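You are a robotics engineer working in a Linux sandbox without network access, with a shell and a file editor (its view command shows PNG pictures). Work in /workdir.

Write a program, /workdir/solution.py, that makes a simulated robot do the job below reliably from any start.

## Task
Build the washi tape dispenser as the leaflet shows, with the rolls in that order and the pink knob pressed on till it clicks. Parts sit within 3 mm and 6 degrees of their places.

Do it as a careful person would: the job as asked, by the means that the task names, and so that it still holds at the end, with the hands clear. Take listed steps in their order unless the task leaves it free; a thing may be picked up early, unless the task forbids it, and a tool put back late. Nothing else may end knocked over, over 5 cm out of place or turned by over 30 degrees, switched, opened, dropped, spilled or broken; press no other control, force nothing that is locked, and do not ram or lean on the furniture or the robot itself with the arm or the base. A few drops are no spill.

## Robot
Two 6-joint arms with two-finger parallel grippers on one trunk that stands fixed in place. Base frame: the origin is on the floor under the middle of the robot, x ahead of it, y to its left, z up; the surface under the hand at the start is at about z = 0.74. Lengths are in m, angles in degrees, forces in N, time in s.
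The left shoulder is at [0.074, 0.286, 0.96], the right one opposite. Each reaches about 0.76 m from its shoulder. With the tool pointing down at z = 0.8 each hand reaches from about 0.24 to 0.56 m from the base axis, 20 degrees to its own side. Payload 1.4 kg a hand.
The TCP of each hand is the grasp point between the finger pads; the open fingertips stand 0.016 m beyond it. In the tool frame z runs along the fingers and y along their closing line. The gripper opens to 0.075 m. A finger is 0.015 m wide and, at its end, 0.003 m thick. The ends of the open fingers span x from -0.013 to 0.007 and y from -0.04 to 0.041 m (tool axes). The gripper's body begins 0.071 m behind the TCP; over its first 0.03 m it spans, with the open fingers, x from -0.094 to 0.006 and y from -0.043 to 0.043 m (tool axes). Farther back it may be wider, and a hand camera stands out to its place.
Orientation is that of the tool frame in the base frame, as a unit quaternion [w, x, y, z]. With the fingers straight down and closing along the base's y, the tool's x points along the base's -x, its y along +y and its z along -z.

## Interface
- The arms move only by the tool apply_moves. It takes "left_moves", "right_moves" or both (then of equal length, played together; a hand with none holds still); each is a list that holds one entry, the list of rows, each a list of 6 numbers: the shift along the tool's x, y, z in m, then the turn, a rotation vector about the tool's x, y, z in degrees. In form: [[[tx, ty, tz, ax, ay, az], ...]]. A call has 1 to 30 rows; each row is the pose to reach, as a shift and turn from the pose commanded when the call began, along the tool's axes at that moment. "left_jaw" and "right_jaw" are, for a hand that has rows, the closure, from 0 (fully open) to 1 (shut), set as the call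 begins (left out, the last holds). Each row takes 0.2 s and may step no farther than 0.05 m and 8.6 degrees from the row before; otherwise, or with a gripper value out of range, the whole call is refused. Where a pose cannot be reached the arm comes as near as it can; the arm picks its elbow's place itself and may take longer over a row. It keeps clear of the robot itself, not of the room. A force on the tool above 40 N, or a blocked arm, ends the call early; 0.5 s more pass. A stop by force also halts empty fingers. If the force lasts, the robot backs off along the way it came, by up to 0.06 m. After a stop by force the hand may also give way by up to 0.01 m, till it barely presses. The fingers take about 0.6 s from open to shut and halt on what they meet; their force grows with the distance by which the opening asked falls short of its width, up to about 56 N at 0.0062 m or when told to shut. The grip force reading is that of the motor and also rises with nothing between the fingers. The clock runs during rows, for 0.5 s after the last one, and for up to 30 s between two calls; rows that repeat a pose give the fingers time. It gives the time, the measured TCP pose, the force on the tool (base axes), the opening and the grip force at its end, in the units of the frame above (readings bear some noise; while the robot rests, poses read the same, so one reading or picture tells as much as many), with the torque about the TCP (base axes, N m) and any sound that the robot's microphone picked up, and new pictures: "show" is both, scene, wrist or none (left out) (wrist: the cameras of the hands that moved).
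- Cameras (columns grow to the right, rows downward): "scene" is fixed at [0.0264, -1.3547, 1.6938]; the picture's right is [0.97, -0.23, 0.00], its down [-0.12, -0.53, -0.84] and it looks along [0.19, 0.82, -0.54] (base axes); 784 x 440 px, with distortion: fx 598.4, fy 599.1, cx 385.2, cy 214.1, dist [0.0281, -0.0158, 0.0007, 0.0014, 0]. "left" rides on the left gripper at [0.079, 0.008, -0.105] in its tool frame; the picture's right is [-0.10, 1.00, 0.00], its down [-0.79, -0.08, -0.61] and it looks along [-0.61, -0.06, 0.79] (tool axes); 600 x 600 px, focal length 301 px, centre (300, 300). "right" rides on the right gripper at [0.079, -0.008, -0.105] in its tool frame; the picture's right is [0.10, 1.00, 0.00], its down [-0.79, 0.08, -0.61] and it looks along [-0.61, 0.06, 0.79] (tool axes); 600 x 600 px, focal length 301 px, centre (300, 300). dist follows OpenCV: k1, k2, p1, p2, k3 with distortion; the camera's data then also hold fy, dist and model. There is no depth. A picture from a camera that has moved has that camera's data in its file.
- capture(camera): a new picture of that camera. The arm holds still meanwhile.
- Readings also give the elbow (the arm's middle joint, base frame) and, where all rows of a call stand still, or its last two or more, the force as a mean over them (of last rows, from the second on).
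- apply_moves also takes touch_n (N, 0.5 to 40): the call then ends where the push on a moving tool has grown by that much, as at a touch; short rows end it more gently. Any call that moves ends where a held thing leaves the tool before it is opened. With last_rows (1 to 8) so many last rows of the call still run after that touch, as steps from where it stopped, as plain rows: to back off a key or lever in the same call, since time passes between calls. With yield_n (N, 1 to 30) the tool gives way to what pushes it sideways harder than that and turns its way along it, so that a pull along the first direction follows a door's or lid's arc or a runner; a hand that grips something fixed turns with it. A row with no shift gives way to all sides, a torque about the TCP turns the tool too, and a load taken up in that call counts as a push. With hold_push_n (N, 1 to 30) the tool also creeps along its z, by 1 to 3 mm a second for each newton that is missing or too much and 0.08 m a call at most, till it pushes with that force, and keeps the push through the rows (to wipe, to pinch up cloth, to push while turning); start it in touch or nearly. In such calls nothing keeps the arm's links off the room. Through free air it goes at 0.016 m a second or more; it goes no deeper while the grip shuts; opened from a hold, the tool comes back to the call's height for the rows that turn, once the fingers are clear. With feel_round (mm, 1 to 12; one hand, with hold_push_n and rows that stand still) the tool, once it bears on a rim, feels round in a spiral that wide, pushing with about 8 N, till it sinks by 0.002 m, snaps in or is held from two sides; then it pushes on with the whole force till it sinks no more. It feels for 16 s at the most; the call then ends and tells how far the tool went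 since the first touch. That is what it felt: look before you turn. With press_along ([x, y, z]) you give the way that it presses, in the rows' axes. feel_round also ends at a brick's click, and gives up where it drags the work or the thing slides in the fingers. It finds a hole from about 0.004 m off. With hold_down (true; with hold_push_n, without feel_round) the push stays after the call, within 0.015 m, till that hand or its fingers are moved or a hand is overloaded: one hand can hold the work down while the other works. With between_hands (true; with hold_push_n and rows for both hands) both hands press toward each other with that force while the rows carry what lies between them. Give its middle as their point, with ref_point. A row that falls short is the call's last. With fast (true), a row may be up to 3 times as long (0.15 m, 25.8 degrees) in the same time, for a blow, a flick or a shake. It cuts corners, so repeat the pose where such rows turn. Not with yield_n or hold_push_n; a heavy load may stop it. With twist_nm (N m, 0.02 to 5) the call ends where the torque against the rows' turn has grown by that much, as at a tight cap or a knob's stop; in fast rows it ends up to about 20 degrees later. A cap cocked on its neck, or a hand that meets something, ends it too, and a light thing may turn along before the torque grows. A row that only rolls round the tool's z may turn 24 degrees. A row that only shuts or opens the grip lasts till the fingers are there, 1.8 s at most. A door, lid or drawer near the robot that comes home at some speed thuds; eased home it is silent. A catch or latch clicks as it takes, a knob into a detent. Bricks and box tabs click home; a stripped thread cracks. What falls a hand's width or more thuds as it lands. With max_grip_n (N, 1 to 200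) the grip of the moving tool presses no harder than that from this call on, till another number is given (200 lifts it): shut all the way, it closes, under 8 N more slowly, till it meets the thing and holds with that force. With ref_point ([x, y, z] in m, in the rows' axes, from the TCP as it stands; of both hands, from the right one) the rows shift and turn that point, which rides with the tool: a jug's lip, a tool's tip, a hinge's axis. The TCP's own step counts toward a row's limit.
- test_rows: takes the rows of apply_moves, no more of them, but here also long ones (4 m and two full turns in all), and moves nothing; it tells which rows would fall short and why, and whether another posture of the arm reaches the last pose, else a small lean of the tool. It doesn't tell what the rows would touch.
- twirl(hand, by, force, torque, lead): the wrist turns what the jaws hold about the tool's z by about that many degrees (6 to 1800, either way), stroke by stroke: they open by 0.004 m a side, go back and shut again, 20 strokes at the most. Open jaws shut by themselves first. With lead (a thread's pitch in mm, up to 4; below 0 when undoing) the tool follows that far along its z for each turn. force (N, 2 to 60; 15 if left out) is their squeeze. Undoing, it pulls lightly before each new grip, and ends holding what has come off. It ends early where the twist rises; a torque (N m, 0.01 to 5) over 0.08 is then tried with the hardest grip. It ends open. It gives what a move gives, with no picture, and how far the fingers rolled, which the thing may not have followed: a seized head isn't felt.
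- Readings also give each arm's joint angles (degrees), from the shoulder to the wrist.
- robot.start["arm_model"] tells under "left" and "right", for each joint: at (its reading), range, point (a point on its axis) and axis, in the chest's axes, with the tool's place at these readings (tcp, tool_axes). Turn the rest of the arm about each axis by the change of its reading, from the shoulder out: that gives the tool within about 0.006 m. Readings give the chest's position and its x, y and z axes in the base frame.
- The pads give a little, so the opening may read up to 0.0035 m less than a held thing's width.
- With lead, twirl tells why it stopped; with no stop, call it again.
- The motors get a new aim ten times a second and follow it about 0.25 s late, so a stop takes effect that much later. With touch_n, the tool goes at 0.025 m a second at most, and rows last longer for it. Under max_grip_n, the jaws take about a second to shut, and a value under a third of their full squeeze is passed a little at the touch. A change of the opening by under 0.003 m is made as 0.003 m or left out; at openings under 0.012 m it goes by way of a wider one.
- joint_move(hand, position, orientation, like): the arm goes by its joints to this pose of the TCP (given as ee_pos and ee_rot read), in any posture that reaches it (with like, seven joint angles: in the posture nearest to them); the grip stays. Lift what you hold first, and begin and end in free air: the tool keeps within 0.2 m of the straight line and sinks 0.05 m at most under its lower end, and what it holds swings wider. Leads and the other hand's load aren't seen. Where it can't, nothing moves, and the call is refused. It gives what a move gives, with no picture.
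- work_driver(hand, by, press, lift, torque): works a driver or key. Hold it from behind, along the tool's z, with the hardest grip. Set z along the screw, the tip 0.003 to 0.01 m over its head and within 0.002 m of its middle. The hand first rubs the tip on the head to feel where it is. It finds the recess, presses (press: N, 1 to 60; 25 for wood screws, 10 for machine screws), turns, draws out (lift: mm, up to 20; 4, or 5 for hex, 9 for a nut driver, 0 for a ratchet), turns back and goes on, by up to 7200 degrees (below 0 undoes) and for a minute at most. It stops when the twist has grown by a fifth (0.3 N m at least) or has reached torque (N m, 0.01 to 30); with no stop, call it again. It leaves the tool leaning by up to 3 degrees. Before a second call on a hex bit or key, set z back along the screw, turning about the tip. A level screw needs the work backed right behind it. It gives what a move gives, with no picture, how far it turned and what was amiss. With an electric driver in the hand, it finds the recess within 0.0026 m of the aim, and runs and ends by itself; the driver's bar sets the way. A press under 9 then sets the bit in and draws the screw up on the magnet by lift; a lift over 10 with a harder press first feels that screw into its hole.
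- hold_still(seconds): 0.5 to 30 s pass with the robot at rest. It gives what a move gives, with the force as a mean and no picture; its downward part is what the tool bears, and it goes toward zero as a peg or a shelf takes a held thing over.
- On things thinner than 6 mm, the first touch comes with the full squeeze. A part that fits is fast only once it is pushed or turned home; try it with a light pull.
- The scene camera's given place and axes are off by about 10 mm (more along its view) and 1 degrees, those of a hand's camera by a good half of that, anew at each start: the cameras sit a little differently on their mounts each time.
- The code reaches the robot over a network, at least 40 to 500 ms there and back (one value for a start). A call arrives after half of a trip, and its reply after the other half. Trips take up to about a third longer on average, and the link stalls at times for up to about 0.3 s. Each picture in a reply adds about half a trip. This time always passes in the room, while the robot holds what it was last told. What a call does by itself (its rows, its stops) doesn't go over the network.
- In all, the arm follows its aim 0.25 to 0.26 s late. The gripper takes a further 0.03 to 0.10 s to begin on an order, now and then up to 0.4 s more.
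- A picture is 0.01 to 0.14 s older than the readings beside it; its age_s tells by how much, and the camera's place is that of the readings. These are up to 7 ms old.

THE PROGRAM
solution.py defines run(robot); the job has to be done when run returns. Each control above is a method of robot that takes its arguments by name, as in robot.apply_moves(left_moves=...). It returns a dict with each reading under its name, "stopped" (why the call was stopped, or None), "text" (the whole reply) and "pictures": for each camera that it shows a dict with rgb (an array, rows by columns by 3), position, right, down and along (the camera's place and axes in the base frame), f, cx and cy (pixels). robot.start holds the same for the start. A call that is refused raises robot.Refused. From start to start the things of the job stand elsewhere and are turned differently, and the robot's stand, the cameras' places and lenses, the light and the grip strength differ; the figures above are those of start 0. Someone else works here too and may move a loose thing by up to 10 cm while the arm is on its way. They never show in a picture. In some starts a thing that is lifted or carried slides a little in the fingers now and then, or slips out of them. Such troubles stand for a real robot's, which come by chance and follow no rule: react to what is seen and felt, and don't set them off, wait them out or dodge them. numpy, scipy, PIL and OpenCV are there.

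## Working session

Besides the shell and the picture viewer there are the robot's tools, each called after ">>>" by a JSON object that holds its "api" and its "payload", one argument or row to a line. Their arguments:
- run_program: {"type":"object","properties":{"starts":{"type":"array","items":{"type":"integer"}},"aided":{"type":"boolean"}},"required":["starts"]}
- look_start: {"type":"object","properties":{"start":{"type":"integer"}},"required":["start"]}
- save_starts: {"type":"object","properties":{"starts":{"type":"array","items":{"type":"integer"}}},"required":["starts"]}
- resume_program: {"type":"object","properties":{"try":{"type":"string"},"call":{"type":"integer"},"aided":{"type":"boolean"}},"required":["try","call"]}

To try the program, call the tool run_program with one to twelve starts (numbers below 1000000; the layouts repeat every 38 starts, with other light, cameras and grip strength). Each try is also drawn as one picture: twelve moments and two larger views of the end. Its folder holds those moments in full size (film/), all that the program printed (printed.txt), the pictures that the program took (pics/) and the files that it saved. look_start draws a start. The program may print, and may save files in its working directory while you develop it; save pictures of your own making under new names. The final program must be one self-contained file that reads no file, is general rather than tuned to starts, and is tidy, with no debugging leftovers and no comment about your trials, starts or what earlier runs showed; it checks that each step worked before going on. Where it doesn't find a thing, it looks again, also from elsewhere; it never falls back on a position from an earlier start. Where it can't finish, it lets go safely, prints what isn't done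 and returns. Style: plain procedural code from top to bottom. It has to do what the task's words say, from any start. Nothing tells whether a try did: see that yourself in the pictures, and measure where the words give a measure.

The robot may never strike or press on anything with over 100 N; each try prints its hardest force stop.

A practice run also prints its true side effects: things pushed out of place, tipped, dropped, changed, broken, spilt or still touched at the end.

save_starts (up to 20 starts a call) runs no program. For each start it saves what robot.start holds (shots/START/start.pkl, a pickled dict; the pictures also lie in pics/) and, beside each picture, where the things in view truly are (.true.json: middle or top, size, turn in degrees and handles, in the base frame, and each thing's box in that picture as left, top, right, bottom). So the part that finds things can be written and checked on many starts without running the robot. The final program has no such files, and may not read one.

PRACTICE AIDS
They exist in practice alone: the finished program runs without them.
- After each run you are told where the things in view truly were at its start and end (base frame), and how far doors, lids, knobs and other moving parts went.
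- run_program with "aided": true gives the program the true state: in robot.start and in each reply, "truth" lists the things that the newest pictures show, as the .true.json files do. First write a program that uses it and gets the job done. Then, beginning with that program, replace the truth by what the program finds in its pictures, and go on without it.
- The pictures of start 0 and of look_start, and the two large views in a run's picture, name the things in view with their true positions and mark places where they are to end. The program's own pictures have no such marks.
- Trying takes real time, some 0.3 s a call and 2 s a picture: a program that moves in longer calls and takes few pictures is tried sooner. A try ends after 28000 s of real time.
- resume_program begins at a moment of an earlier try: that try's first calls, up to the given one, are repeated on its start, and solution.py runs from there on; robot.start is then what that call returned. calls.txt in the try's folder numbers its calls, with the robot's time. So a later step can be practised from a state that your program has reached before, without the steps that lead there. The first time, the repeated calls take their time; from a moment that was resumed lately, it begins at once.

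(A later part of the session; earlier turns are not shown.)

View /workdir/v/m.jpg

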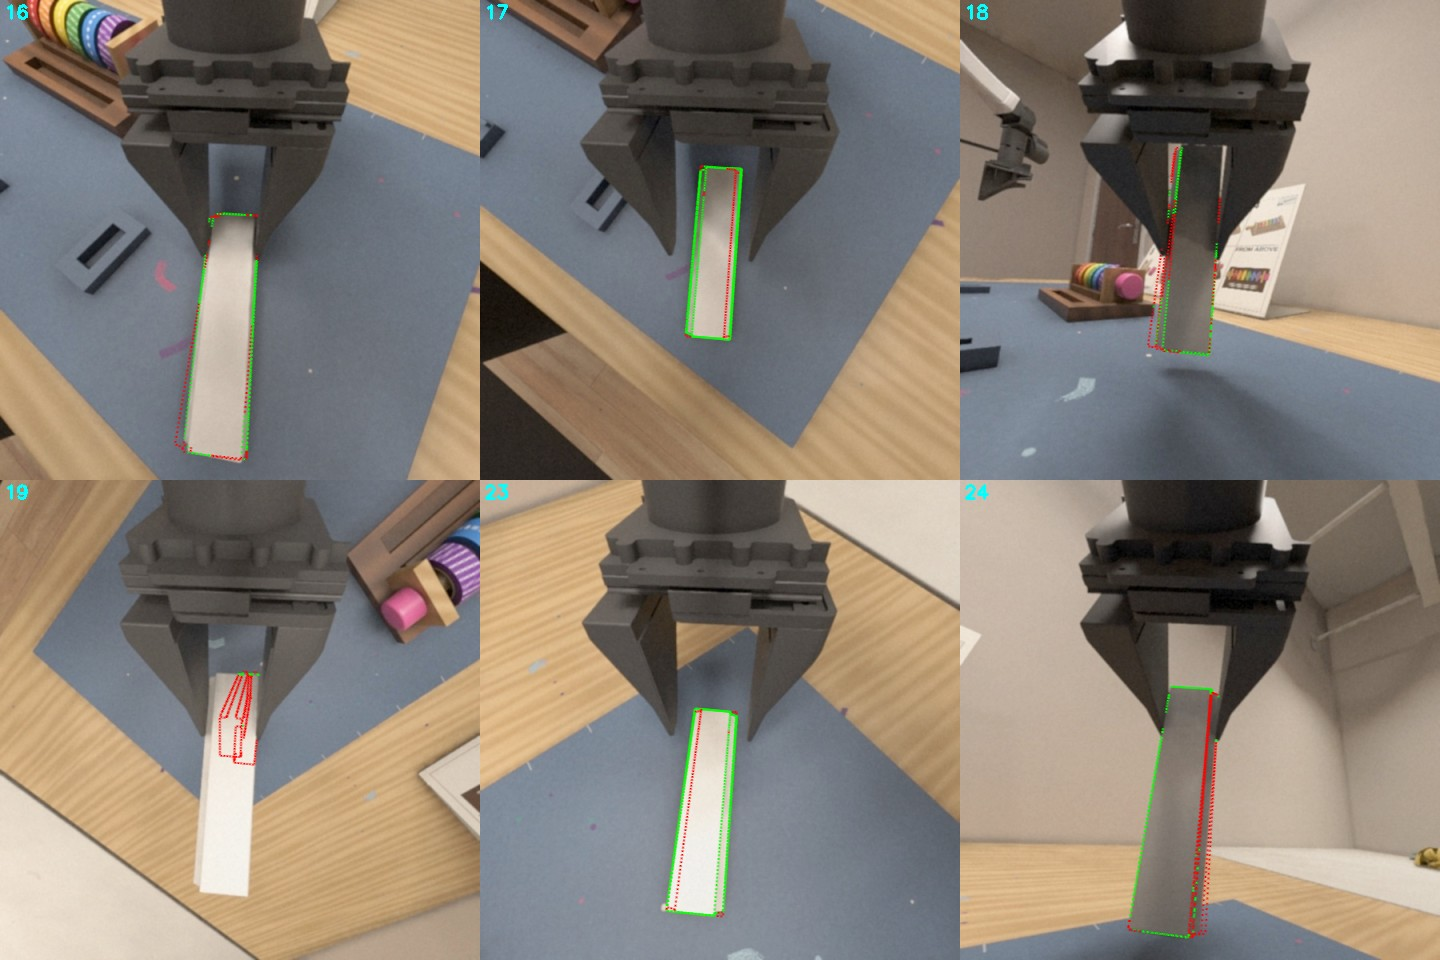

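```bash
cd /workdir && wc -l src/*.py && cat ed.py && cat lg.sh && cat build.py
```

```text
  117 src/a_math.py
  137 src/b_shapes.py
  118 src/c_parts.py
  288 src/d_world.py
  249 src/e_vision.py
  220 src/f_survey.py
  159 src/g_plan.py
  510 src/h_hands.py
   39 src/z_debug.py
 1837 total
def sub(p,a,b,new):
    p='/workdir/src/'+p; s=open(p).read(); i=s.index(a); j=s.index(b,i) if b else len(s)
    open(p,'w').write(s[:i]+new+s[j:])
def rep(p,a,new,n=1):
    p='/workdir/src/'+p; s=open(p).read(); assert s.count(a)==n,(p,a,s.count(a)); open(p,'w').write(s.replace(a,new))
A,B,C,D,E,F,G,H='a_math.py b_shapes.py c_parts.py d_world.py e_vision.py f_survey.py g_plan.py h_hands.py'.split()
#!/bin/bash
# lg.sh run... : short digest
for r in "$@"; do for d in /workdir/runs/${r}_*; do echo "== $(basename $d) $(tail -1 $d/log.txt | cut -c1-22)"; grep "FAILED\|GAVE\|TEXT" $d/log.txt | cut -c1-170 | head -${N:-14}; echo "downs: $(grep ' down ' $d/log.txt | grep -v 'set down' | awk '{printf "%s ", substr($5,1,3)}') pecks $(grep -c peck $d/log.txt) dowel $(grep -c 'dowel at' $d/log.txt)"; cat $d/printed.txt | tail -5; done; done
import sys,glob
parts=sorted(glob.glob('/workdir/src/[a-y]_*.py'))+['/workdir/src/z_debug.py']
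s=''.join(open(p).read() for p in parts)
open('/workdir/lib.py','w').write(s)
if len(sys.argv)>1: s+='\n\n'+open(sys.argv[1]).read()
else: s+='\n\n_run = run\ndef run(robot):\n    _run(Counting(robot))\n'
open('/workdir/solution.py','w').write(s)
```

```bash
cd /workdir && cat src/h_hands.py
```

```text
# ---------------------------------------------------------------- picking and placing

SEARCH = [(x * MM, z * MM) for x, z in ((0, 0), (0, 0.5), (0, -0.5), (0, 1.5), (0, 0), (1, 0), (-1, 0), (0, -1.5), (0, 0), (1, 1), (-1, 1), (0, 2.5), (0, -2.5))]


def close_views(robot, hand, point, count):
    """Views of a point from unlike sides, each with the point clear of the fingers."""
    turns = products(rz(np.arange(-80, 81, 20)), ry(-np.arange(-30, 61, 10)) @ DOWN)
    tools = shift(*point) @ products(turns, shift(z=[-0.13, -0.2]))
    q = angles_for(hand, tools)
    able = (leeway(hand, q) > 4) & (tools[:, 2, 3] > BOARD_TOP + 0.11)
    if able.any():
        able[able] = arm_clearance(hand, q[able], arms[hand]["width"], obstacles(hand), load_of(hand)) > 0.02
    tools, cost = tools[able], (0.3 * reach_cost(hand, tools, UP) + 3 * tools[:, 2, 2] + 8 * distance(tools, shift(*point)))[able]
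    views = []
    for _ in range(count if able.any() else 0):
        target = tools[cost.argmin()]
        cost = cost + 3 * np.exp(-distance(tools @ arms[hand]["mount"], target @ arms[hand]["mount"]) / 0.08)
        views.append(look_from(robot, hand, target))
    return [view for view in views if view is not None]


def nearest_hands(T):
    return sorted(HANDS, key=lambda hand: (held_by(hand) is not None, -SIDE[hand] * (T - where("base"))[1, 3]))


def agreed(views, name, T):
    """A pose near T that suits several views, and how sure that is."""
    for view in views + views[:1]:
        fitted, sureness = measure(view, name, T, (6, 6, 6, 8, 8, 8), search=True)
        T = fitted if sureness > 0.3 else T
    return np.mean(sorted(measure(view, name, T, (1.5, 1.5, 1.5, 1, 1, 1))[1] for view in views)[-2:]), T


def pin_down(robot, hand, name, T):
    """Looks closely around the pose T for a part, however it lies. Returns those views; its pose is noted if it shows."""
    what = things[name]["kind"]
    views = close_views(robot, hand, np.r_[T[:2, 3], BOARD_TOP], 3)
    best_sureness = 0.55
    for stage in range(3 if len(views) > 1 else 0):
        if stage == 0:
            candidates = [T, where("base") @ GOALS[name]]
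        else:
            rests, heights = (what["rests"], [0]) if stage == 1 else (what["rests"] + what["leans"], [0, 0.016, 0.03, 0.055])
            candidates = [U for _, U in sightings(views, name, rests, heights)[:6]]
        for sureness, U in [agreed(views, name, U) for U in candidates]:
            log("agreed", name, stage, sureness, dp(U))
            if sureness > best_sureness:
                best_sureness, things[name]["pose"] = sureness, U
        if best_sureness > 0.75:
            break
    return views


def find(robot, name):
    """Searches for a part that is not where it was: near that place first, then all over the table."""
    thing = things[name]
    for hand in nearest_hands(thing["last"]):
        park(robot, OTHER[hand])
        set_jaw(robot, hand, FULL_OPENING)
        views = pin_down(robot, hand, name, thing["last"])
        if thing["pose"] is None:
            views += overviews(robot, hand)
            for _, T in sightings(views, name, thing["kind"]["rests"] + thing["kind"]["leans"])[:2]:
                if thing["pose"] is None:
                    pin_down(robot, hand, name, T)
        if thing["pose"] is not None:
            return
    raise Failed(f"the {name} is not in sight")


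def assembly():
    """The names and solids of the base and of the cheeks in it."""
    cheeks = [name for name in ("left cheek", "right cheek") if things[name]["on"] == "base"]
    return ["base"] + cheeks, BASE["solids"] + [moved(body, GOALS[name][:3, 3]) for name in cheeks for body in CHEEK["solids"]]


def see_base(view):
    """Measures where the base stands, by its own edges and those of the cheeks in it."""
    names, solids = assembly()
    others = surroundings(view, *names)
    T, share = fit(view, solids, where("base"), others, (3, 3, 2, 1, 1, 1.5), reaches=(10, 5, 3))
    log("base", share, dp(inv(where("base")) @ T))
    if share < 0.78:
        far, far_share = fit(view, solids, where("base"), others, (8, 8, 3, 1, 1, 4), reaches=(26, 18, 10, 5, 3))
        log("base wide", far_share, dp(inv(where("base")) @ far))
        if far_share > share + 0.05:
            T, share = far, far_share
    things["base"]["seen"] = share > 0.45
    if not things["base"]["seen"]:
        raise Failed("the base is not where it was")
    record("base", T)


def find_base_again(robot):
    """Searches for the base around its last place."""
    names, solids = assembly()
    last, steps = where("base"), np.arange(-0.11, 0.111, 0.003)
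    candidates = products(shift(*np.meshgrid(steps, steps)).reshape(-1, 4, 4) @ last, rz(np.arange(-30, 31, 3)))
    for hand in nearest_hands(last):
        park(robot, OTHER[hand])
        for view in close_views(robot, hand, last[:3, 3], 3):
            record("base", last)
            record("base", best_of(view, solids, last, candidates, surroundings(view, *names)))
            try:
                return see_base(view)
            except Failed:
                record("base", last)
    raise Failed("the base is not in sight")


def see_grip(view, name, least_share=0.6):
    """Measures how a part sits in the fingers. A large slip is believed only if it suits the picture better."""
    hand, solids, others = view["hand"], things[name]["kind"]["solids"], surroundings(view, name)
    T, share = fit(view, solids, where(name), others, (1.5, 0.7, 1.5, 1, 3, 1), tool(hand), (4, 3))
    log("grip", name, share, dp(inv(tool(hand)) @ T @ inv(things[name]["pose"])))
    if share < 0.9:
        slipped, wide_share = fit(view, solids, where(name), others, (6, 0.7, 6, 1, 12, 1), tool(hand), (22, 16, 10, 5, 3))
        log("grip wide", name, wide_share, dp(inv(tool(hand)) @ slipped @ inv(things[name]["pose"])))
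        if wide_share > share + 0.08:
            T, share = slipped, wide_share
    if share > least_share:
        record(name, T, hand)


def inspect(robot, hand, name, near):
    """Holds a part before the bare board, close to the pose near, and measures how it sits in the fingers."""
    arm, grip, scene = arms[hand], things[name]["pose"], obstacles(hand)
    steps = np.arange(-0.12, 0.121, 0.03)
    tools = products(shift(*np.meshgrid(steps, steps, (0, 0.03))).reshape(-1, 4, 4) @ near @ inv(grip), ry([0, 12]))
    tools = tools[leeway(hand, angles_for(hand, tools)) > 1]
    tools = tools[arm_clearance(hand, angles_for(hand, tools), arm["width"], scene, load_of(hand)) > 0.012]
    margin = 0.02 * np.c_[np.cos(np.arange(60)), np.sin(np.arange(60)), np.zeros(60)]
    sights = carry(inv(arm["mount"]) @ grip, things[name]["kind"]["inner"][:60]) + margin
    sights /= np.linalg.norm(sights, axis=1, keepdims=True)
    merits = []
    for T in tools:
        camera = T @ arm["mount"]
        bare = abs(cast(scene[2:], camera[:3, 3], sights @ camera[:3, :3].T)[1] - np.log(SLATE)).max(1) < 0.01
        merits.append(bare.mean() - np.linalg.norm(unpose(inv(T @ grip) @ near) * [1.2, 1.2, 1.2, 0.3, 0.3, 0.3]))
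    if merits:
        travel(robot, hand, tools[np.argmax(merits)])
    see_grip(snap(robot, hand), name)


def look_before_grasp(robot, hand, name, hold):
    """Brings the open fingers over a part and measures where it is."""
    set_jaw(robot, hand, hold["opening"])
    planned = where(name)
    for _ in range(3):
        expected = where(name)
        travel(robot, hand, shift(*hold["retreat"]) @ expected @ hold["tool"])
        view = snap(robot, hand)
        T, sureness = measure(view, name, expected, (5, 5, 1.5, 4, 4, 5), search=True)
        if sureness < 0.5:
            lose(name)
            raise Failed(f"the {name} is not where it was")
        record(name, T)
        other_way = turned_round(view, name, T)
        if other_way is not None:
            record(name, other_way)
            raise Failed(f"the {name} lies the other way round")
        if distance(T, planned) > 0.014:
            raise Failed(f"the {name} has moved")
        if distance(T, expected) < 5 * MM:
            return


def pick(robot, hand, name, hold):
    park(robot, OTHER[hand])
    things[name]["tried"].append((hand, hold["key"]))
    look_before_grasp(robot, hand, name, hold)
    target = where(name) @ hold["tool"]
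    slide(robot, hand, target)
    settle(robot, hand, target, 1.6 * MM, 2)
    log("at grasp", dp(inv(target) @ tool(hand)))
    if distance(target, tool(hand)) > 7 * MM:
        raise Failed(f"the fingers do not get round the {name}")
    set_jaw(robot, hand, 0, things[name]["kind"]["squeeze"])
    width = arms[hand]["width"]
    log("width", width / MM, hold["width"] / MM)
    if not hold["width"] - 5 * MM < width < (hold["opening"] - 2 * MM if "aligned" in hold else hold["width"] + 3 * MM):
        lose(name)
        raise Failed(f"the fingers missed the {name}")
    x, _, z, _, pitch, _ = unpose(inv(tool(hand)) @ target)
    things[name].update(on=hand, width=min(width, hold["width"]), pose=pose([x, 0, z, 0, pitch, 0]) @ inv(hold["tool"]))
    draw_off(robot, hand)
    slide(robot, hand, shift(*hold["retreat"]) @ tool(hand))
    if "aligned" in hold and arms[hand]["width"] < hold["width"] + 2 * MM:
        things[name]["pose"] = pose([x, 0, z, 0, pitch, 0]) @ inv(hold["aligned"])


def offset(name):
    """How far a part is from its goal, along the base's axes."""
    return (inv(where("base")) @ where(name) - GOALS[name])[:3, 3]


def draw_off(robot, hand):
    """If the hand has the dowel or the knob part of the way on, it draws it off along the axle."""
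    name = held_by(hand)
    if name in ("dowel", "knob"):
        x, y, z = offset(name)
        out = things[name]["kind"]["approach"][1]
        if np.hypot(x, z) < 0.015 and -0.3 < y / out < 0.97:
            slide(robot, hand, shift(*where("base")[:3, :3] @ [0, out - y, 0]) @ tool(hand), pace=0.2)


def present_hold(hand):
    return dict(tool=inv(things[held_by(hand)]["pose"]), width=arms[hand]["width"])


def carrying_pose(hand, name, T, approach, play):
    """The part's pose, alike to T by symmetry, at which the hand that has it is most at ease."""
    return best_hold(hand, name, T, present_hold(hand), approach, play) @ things[name]["pose"]


def bring_to(robot, hand, name, T, move=slide, **options):
    return move(robot, hand, T @ inv(things[name]["pose"]), **options)


def let_go(robot, hand, name, play, on=None):
    """Opens the fingers by some play and lifts the hand away."""
    record(name, where(name), on)
    set_jaw(robot, hand, arms[hand]["width"] + play)
    slide(robot, hand, shift(*UP) @ tool(hand))


def set_down(robot, hand, name, place):
    T = carrying_pose(hand, name, place, UP, PLAY)
    bring_to(robot, hand, name, shift(z=0.015) @ T, come_down)
    see_grip(snap(robot, hand), name)
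    bring_to(robot, hand, name, shift(z=-MM) @ T)
    log("set down", dp(inv(shift(*T[:3, 3])) @ where(name) @ inv(T) @ shift(*T[:3, 3])))
    if (where(name) - T)[2, 3] > 8 * MM:
        fixtures.append((BUMP, shift(*T[:2, 3], BOARD_TOP)))
        raise Failed(f"something lies where the {name} was to be set down")
    let_go(robot, hand, name, PLAY)


def put_away(robot, hand):
    name = held_by(hand)
    set_down(robot, hand, name, parking_place(hand, name, present_hold(hand)))


def entry(name, end, aside):
    """A part's way into its place, in the base's frame: one end of its foot goes in first and finds the end wall."""
    axis, half, foot, depth, tilt = things[name]["kind"]["tenon"]
    along, across = np.eye(3)[axis] * end, np.eye(3)[1 - axis]
    edge = shift(*(half * along + [0, 0, foot]))
    sunk, past = depth - min(2 * half * np.sin(tilt * DEG) + MM, 6 * MM), (1.5, 4.5)[axis]
    stages = np.array([(1, -2.5, depth + 5 * MM), (1, -2.5, sunk), (1, past, sunk - MM), (0.5, 0.7 * past, sunk / 2 - 2.5 * MM), (0, 0, -4 * MM)])
    steps = [stages[0]] + [step for a, b, n in zip(stages, stages[1:], (5, 4, 3, 3)) for step in np.linspace(a, b, n + 1)[1:]]
    return np.array([shift(*(along * inward * MM * bool(tilt) + across * aside + [0, 0, height])) @ GOALS[name] @ edge
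                     @ pose(np.r_[0, 0, 0, np.cross([0, 0, 1], along) * lean * tilt * DEG]) @ inv(edge) for lean, inward, height in steps])


def is_seated(name):
    """Whether a part stands in its mortise, pocket or slot."""
    X = inv(where("base")) @ where(name)
    return np.linalg.norm(offset(name)) < 3.5 * MM and abs(X[1, 1]) > 0.988 and (name in ROLLS or X[2, 2] > 0.988)


def seat(robot, hand, name):
    """Lowers a part into its mortise, pocket or slot."""
    goal = where("base") @ GOALS[name]
    spin = inv(goal) @ carrying_pose(hand, name, goal, UP, 3 * MM)

    def tools(poses):
        return where("base") @ poses @ spin @ inv(things[name]["pose"])

    end = min((1, -1), key=lambda end: reach_cost(hand, tools(entry(name, end, 0)[0]), UP))
    for aside in np.array([0, 0, 0.5, -0.5, 0, 1, -1, 0.5, -0.5, 1.5, -1.5, 0]) * MM:
        inspect(robot, hand, name, shift(z=0.012) @ where("base") @ entry(name, end, 0)[0] @ spin)
        come_down(robot, hand, shift(z=0.008) @ tools(entry(name, end, 0)[0]))
        view = snap(robot, hand)
        see_base(view)
        see_grip(view, name, 0.8)
        way = tools(entry(name, end, aside))
        follow(robot, hand, angles_for(hand, np.concatenate([way[:1], way])))
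        view = snap(robot, hand)
        see_base(view)
        log("down", name, aside / MM, offset(name) / MM, arms[hand]["force"])
        if offset(name)[2] < 4 * MM:
            break
        slide(robot, hand, shift(z=0.012) @ way[0])
    else:
        raise Failed(f"the {name} does not go in")
    let_go(robot, hand, name, 4 * MM if name in ROLLS else 11 * MM, "base")
    things[name]["pose"] = GOALS[name]
    view = snap(robot, hand)
    see_base(view)
    T, sureness = measure(view, name, where(name), (1, 1, 2, 3, 3, 3))
    log("seated", name, sureness, dp(inv(where(name)) @ T))
    record(name, T)
    if sureness < 0.35 or not is_seated(name):
        lose(name)
        raise Failed(f"the {name} is not in its place")
    things[name].update(on="base", pose=GOALS[name])


def axle_pose(out, x=0.0, z=0.0):
    """The dowel's pose in the base's frame, so far out of its place; its tip is off by x and z at the right cheek."""
    hole = shift(AXLE_X, CHEEK_Y, AXLE_Z)
    return hole @ turn(2, x / (2 * CHEEK_Y)) @ turn(0, -z / (2 * CHEEK_Y)) @ inv(hole) @ shift(y=out) @ GOALS["dowel"]


def thread(robot, hand, name):
    """Pushes the dowel through the cheeks and rolls. Where it sticks, it is drawn back and aimed a little aside."""
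    goal = where("base") @ GOALS[name]
    spin = inv(goal) @ carrying_pose(hand, name, goal, DOWEL["approach"], 3 * MM)

    def tool_for(out, x=0.0, z=0.0):
        return where("base") @ (shift(x, 0, z) @ axle_pose(out) if out > 0.13 else axle_pose(out, x, z)) @ spin @ inv(things[name]["pose"])

    inspect(robot, hand, name, shift(z=0.02) @ where("base") @ axle_pose(0.18) @ spin)
    travel(robot, hand, tool_for(0.18))
    view = snap(robot, hand)
    see_base(view)
    see_grip(view, name)
    slide(robot, hand, tool_for(0.175))
    for out in (0.16, 0.142, 0.11, 0.08, 0.05, 0.022, 0.012, -0.001):
        for x, z in SEARCH:
            slide(robot, hand, tool_for(out, x, z), pace=0.2)
            view = snap(robot, hand)
            see_base(view)
            if out > 0.15:
                see_grip(view, name)
            log("dowel at", out, dp(inv(where("base") @ GOALS[name] @ spin) @ where(name)), arms[hand]["force"])
            if offset(name)[1] < out + 3.5 * MM:
                break
            slide(robot, hand, tool_for(offset(name)[1] + 0.008), pace=0.2)
        else:
            raise Failed("the dowel does not go through")
    let_go(robot, hand, name, 11 * MM, "base")
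    things[name]["pose"] = GOALS[name]


def back_dowel(robot):
    """The left hand takes the dowel by its head and holds it home, to bear the push on the knob."""
    holds = [hold for hold in DOWEL["grasps"] if hold["final"]]
    costs, _ = hold_costs("left", dict(DOWEL, grasps=holds), where("dowel")[None], room("dowel"), UP, PLAY)
    hold = holds[np.argmin(costs[0] + [hold["cost"] for hold in holds])]
    set_jaw(robot, "left", hold["width"] + PLAY)
    travel(robot, "left", shift(*UP) @ best_hold("left", "dowel", where("dowel"), hold))
    view = snap(robot, "left")
    see_base(view)
    T, sureness = measure(view, "dowel", where("dowel"), (0.7, 5, 0.7, 0.5, 0.1, 0.5), search=True)
    out = max(0, (T - where("dowel"))[1, 3]) * (sureness > 0.4)
    home = best_hold("left", "dowel", where("dowel"), hold)
    slide(robot, "left", shift(y=out) @ home)
    settle(robot, "left", shift(y=out) @ home, MM)
    set_jaw(robot, "left", 0, DOWEL["squeeze"])
    if abs(arms["left"]["width"] - hold["width"]) > 4 * MM:
        raise Failed("the fingers missed the dowel's head")
    if out > 2 * MM:
        slide(robot, "left", home, pace=0.1)


def push_together(robot, rests, force):
    """From their aims at rest, both hands push toward each other along the dowel's axis. False if they were stopped."""
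    aims = {}
    for hand, arm in arms.items():
        point = inv(tool(hand)) @ where("dowel")
        levers = ((tool_at(hand, arm["q"] + 1e-5 * np.eye(6)) - tool(hand)) @ point)[:, :3, 3] / 1e-5
        aims[hand] = rests[hand] + levers @ where("base")[:3, :3] @ [0, -SIDE[hand], -0.1] * force / STIFFNESS
    steps = min(28, 3 + int(max(abs(aims[hand] - arms[hand]["aim"]).max() for hand in HANDS) / DEG))
    shares = np.minimum(np.arange(1, steps + 3) / steps, 1)[:, None]
    reply = robot.apply_moves(**{hand + "_moves": rows_to(hand, arm["aim"] + shares * (aims[hand] - arm["aim"])) for hand, arm in arms.items()})
    note(reply)
    for hand, arm in arms.items():
        arm["aim"] = aims[hand]
        log_reply(hand, reply)
        if reply["stopped"]:
            take_aim(robot, hand)
    return not reply["stopped"]


def press(robot, hand, name):
    """Brings the knob onto the dowel's peg and presses it on till it clicks.

    Tilted, the knob wipes down over the peg's tip till the tip drops into its hole. Then it is set straight.
    """
    goal = where("base") @ GOALS[name]
    spin = inv(goal) @ carrying_pose(hand, name, goal, KNOB["approach"], 3 * MM)
    mouth = GOALS[name] @ shift(y=8.75 * MM)

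    def tool_for(x, out, z, tilt):
        return where("base") @ shift(x * MM, -out * MM, z * MM) @ about(mouth, rx(-tilt)) @ GOALS[name] @ spin @ inv(things[name]["pose"])

    inspect(robot, hand, name, shift(0, -0.03, 0.02) @ goal @ spin)
    come_down(robot, hand, tool_for(0, 27, 0, 0))
    back_dowel(robot)
    backing = tool("left")
    sounds.clear()
    for x in (0, 0, 2, -2, 3.5, -3.5):
        slide(robot, hand, tool_for(0, 24, 0, 0), pace=0.3)
        view = snap(robot, hand)
        see_base(view)
        see_grip(view, name)
        way = angles_for(hand, np.array([tool_for(x, *stage) for stage in ((19, 6, 12), (14, 6, 12), (5, 6, 12), (4, -6, 12), (2, -3, 0), (1, 0, 0))]))
        follow(robot, hand, way[:2], pace=0.3)
        follow(robot, hand, way[2:], pace=0.05)
        log("peck", x, offset(name) / MM, (tool("left") - backing)[1, 3] / MM)
        if offset(name)[1] - (tool("left") - backing)[1, 3] > -3.5 * MM:
            rests = {side: arms[side]["aim"] for side in HANDS}
            for force in range(8, 33, 4):
                if not push_together(robot, rests, force) or clicked():
                    break
                log("push", force, offset(name) / MM, arms["left"]["force"], arms["right"]["force"])
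            push_together(robot, rests, 0)
        if clicked():
            break
    else:
        raise Failed("the knob does not click on")
    let_go(robot, hand, name, PLAY, "base")
    things[name]["pose"] = GOALS[name]
    lift_clear(robot, "left")


def clicked():
    return any("snap" in sound or "click" in sound for sound in sounds)


# ---------------------------------------------------------------- the job

def lift_clear(robot, hand):
    """Raises a hand that is down among the things or close to the trunk. Fingers shut on what they do not carry open first."""
    arm = arms[hand]
    take_aim(robot, hand)
    cramped = arm_clearance(hand, arm["q"], arm["width"], fixtures[:1]) < 0.01
    if cramped or tool(hand)[2, 3] < BOARD_TOP + 0.09:
        if arm["squeeze"] > 3 and not held_by(hand):
            set_jaw(robot, hand, arm["width"] + 8 * MM)
        draw_off(robot, hand)
        for way in (shift(0.03 * cramped, 0, 0.035) @ tool(hand), tool(hand) @ shift(z=-0.035)):
            if leeway(hand, angles_for(hand, way)) > -2:
                return slide(robot, hand, way)


def recover(robot):
    """After a failed step: frees the hands and makes sure of the base."""
    for hand in sorted(HANDS, key=lambda hand: held_by(hand) is None):
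        lift_clear(robot, hand)
    if not things["base"]["seen"]:
        find_base_again(robot)
    for hand in HANDS:
        if held_by(hand):
            park(robot, OTHER[hand])
            put_away(robot, hand)


def advance(robot, name):
    """Takes a part to its place, or a step nearer to it."""
    part = (in_the_way(name) + [name])[0]
    if things[part]["pose"] is None:
        find(robot, part)
        if "tenon" in things[part]["kind"] and is_seated(part):
            things[part].update(on="base", pose=GOALS[part])
            return
    hand, hold, stop = plan(part)
    pick(robot, hand, part, hold)
    if part != name or "aligned" in hold:
        put_away(robot, hand)
    elif stop is not None:
        set_down(robot, hand, part, stop)
    else:
        {"dowel": thread, "knob": press}.get(name, seat)(robot, hand, name)


def install(robot, name):
    trouble = None
    for _ in range(16):
        try:
            if trouble:
                recover(robot)
            trouble = None
            advance(robot, name)
        except (Failed, robot.Refused) as why:
            log("FAILED", why)
            trouble = why
        if things[name]["on"] == "base" and not trouble:
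            return dump_state()
    raise Failed(trouble or f"the {name} does not get to its place")


def withdraw(robot):
    """Sets down what the hands still hold and parks them."""
    for step in (lift_clear, put_away, put_away, park):
        for hand in HANDS:
            try:
                if step is not put_away or held_by(hand):
                    step(robot, hand)
            except (Failed, robot.Refused) as why:
                log("FAILED", why)
                continue


def run(robot):
    begin(robot)
    try:
        survey(robot)
        dump_state()
        for name in GOALS:
            install(robot, name)
    except (Failed, robot.Refused) as why:
        log("GAVE UP", why)
        print(f"Stopped, as {why}. Not in place:", ", ".join(name for name in GOALS if things[name]["on"] != "base"))
    withdraw(robot)
```

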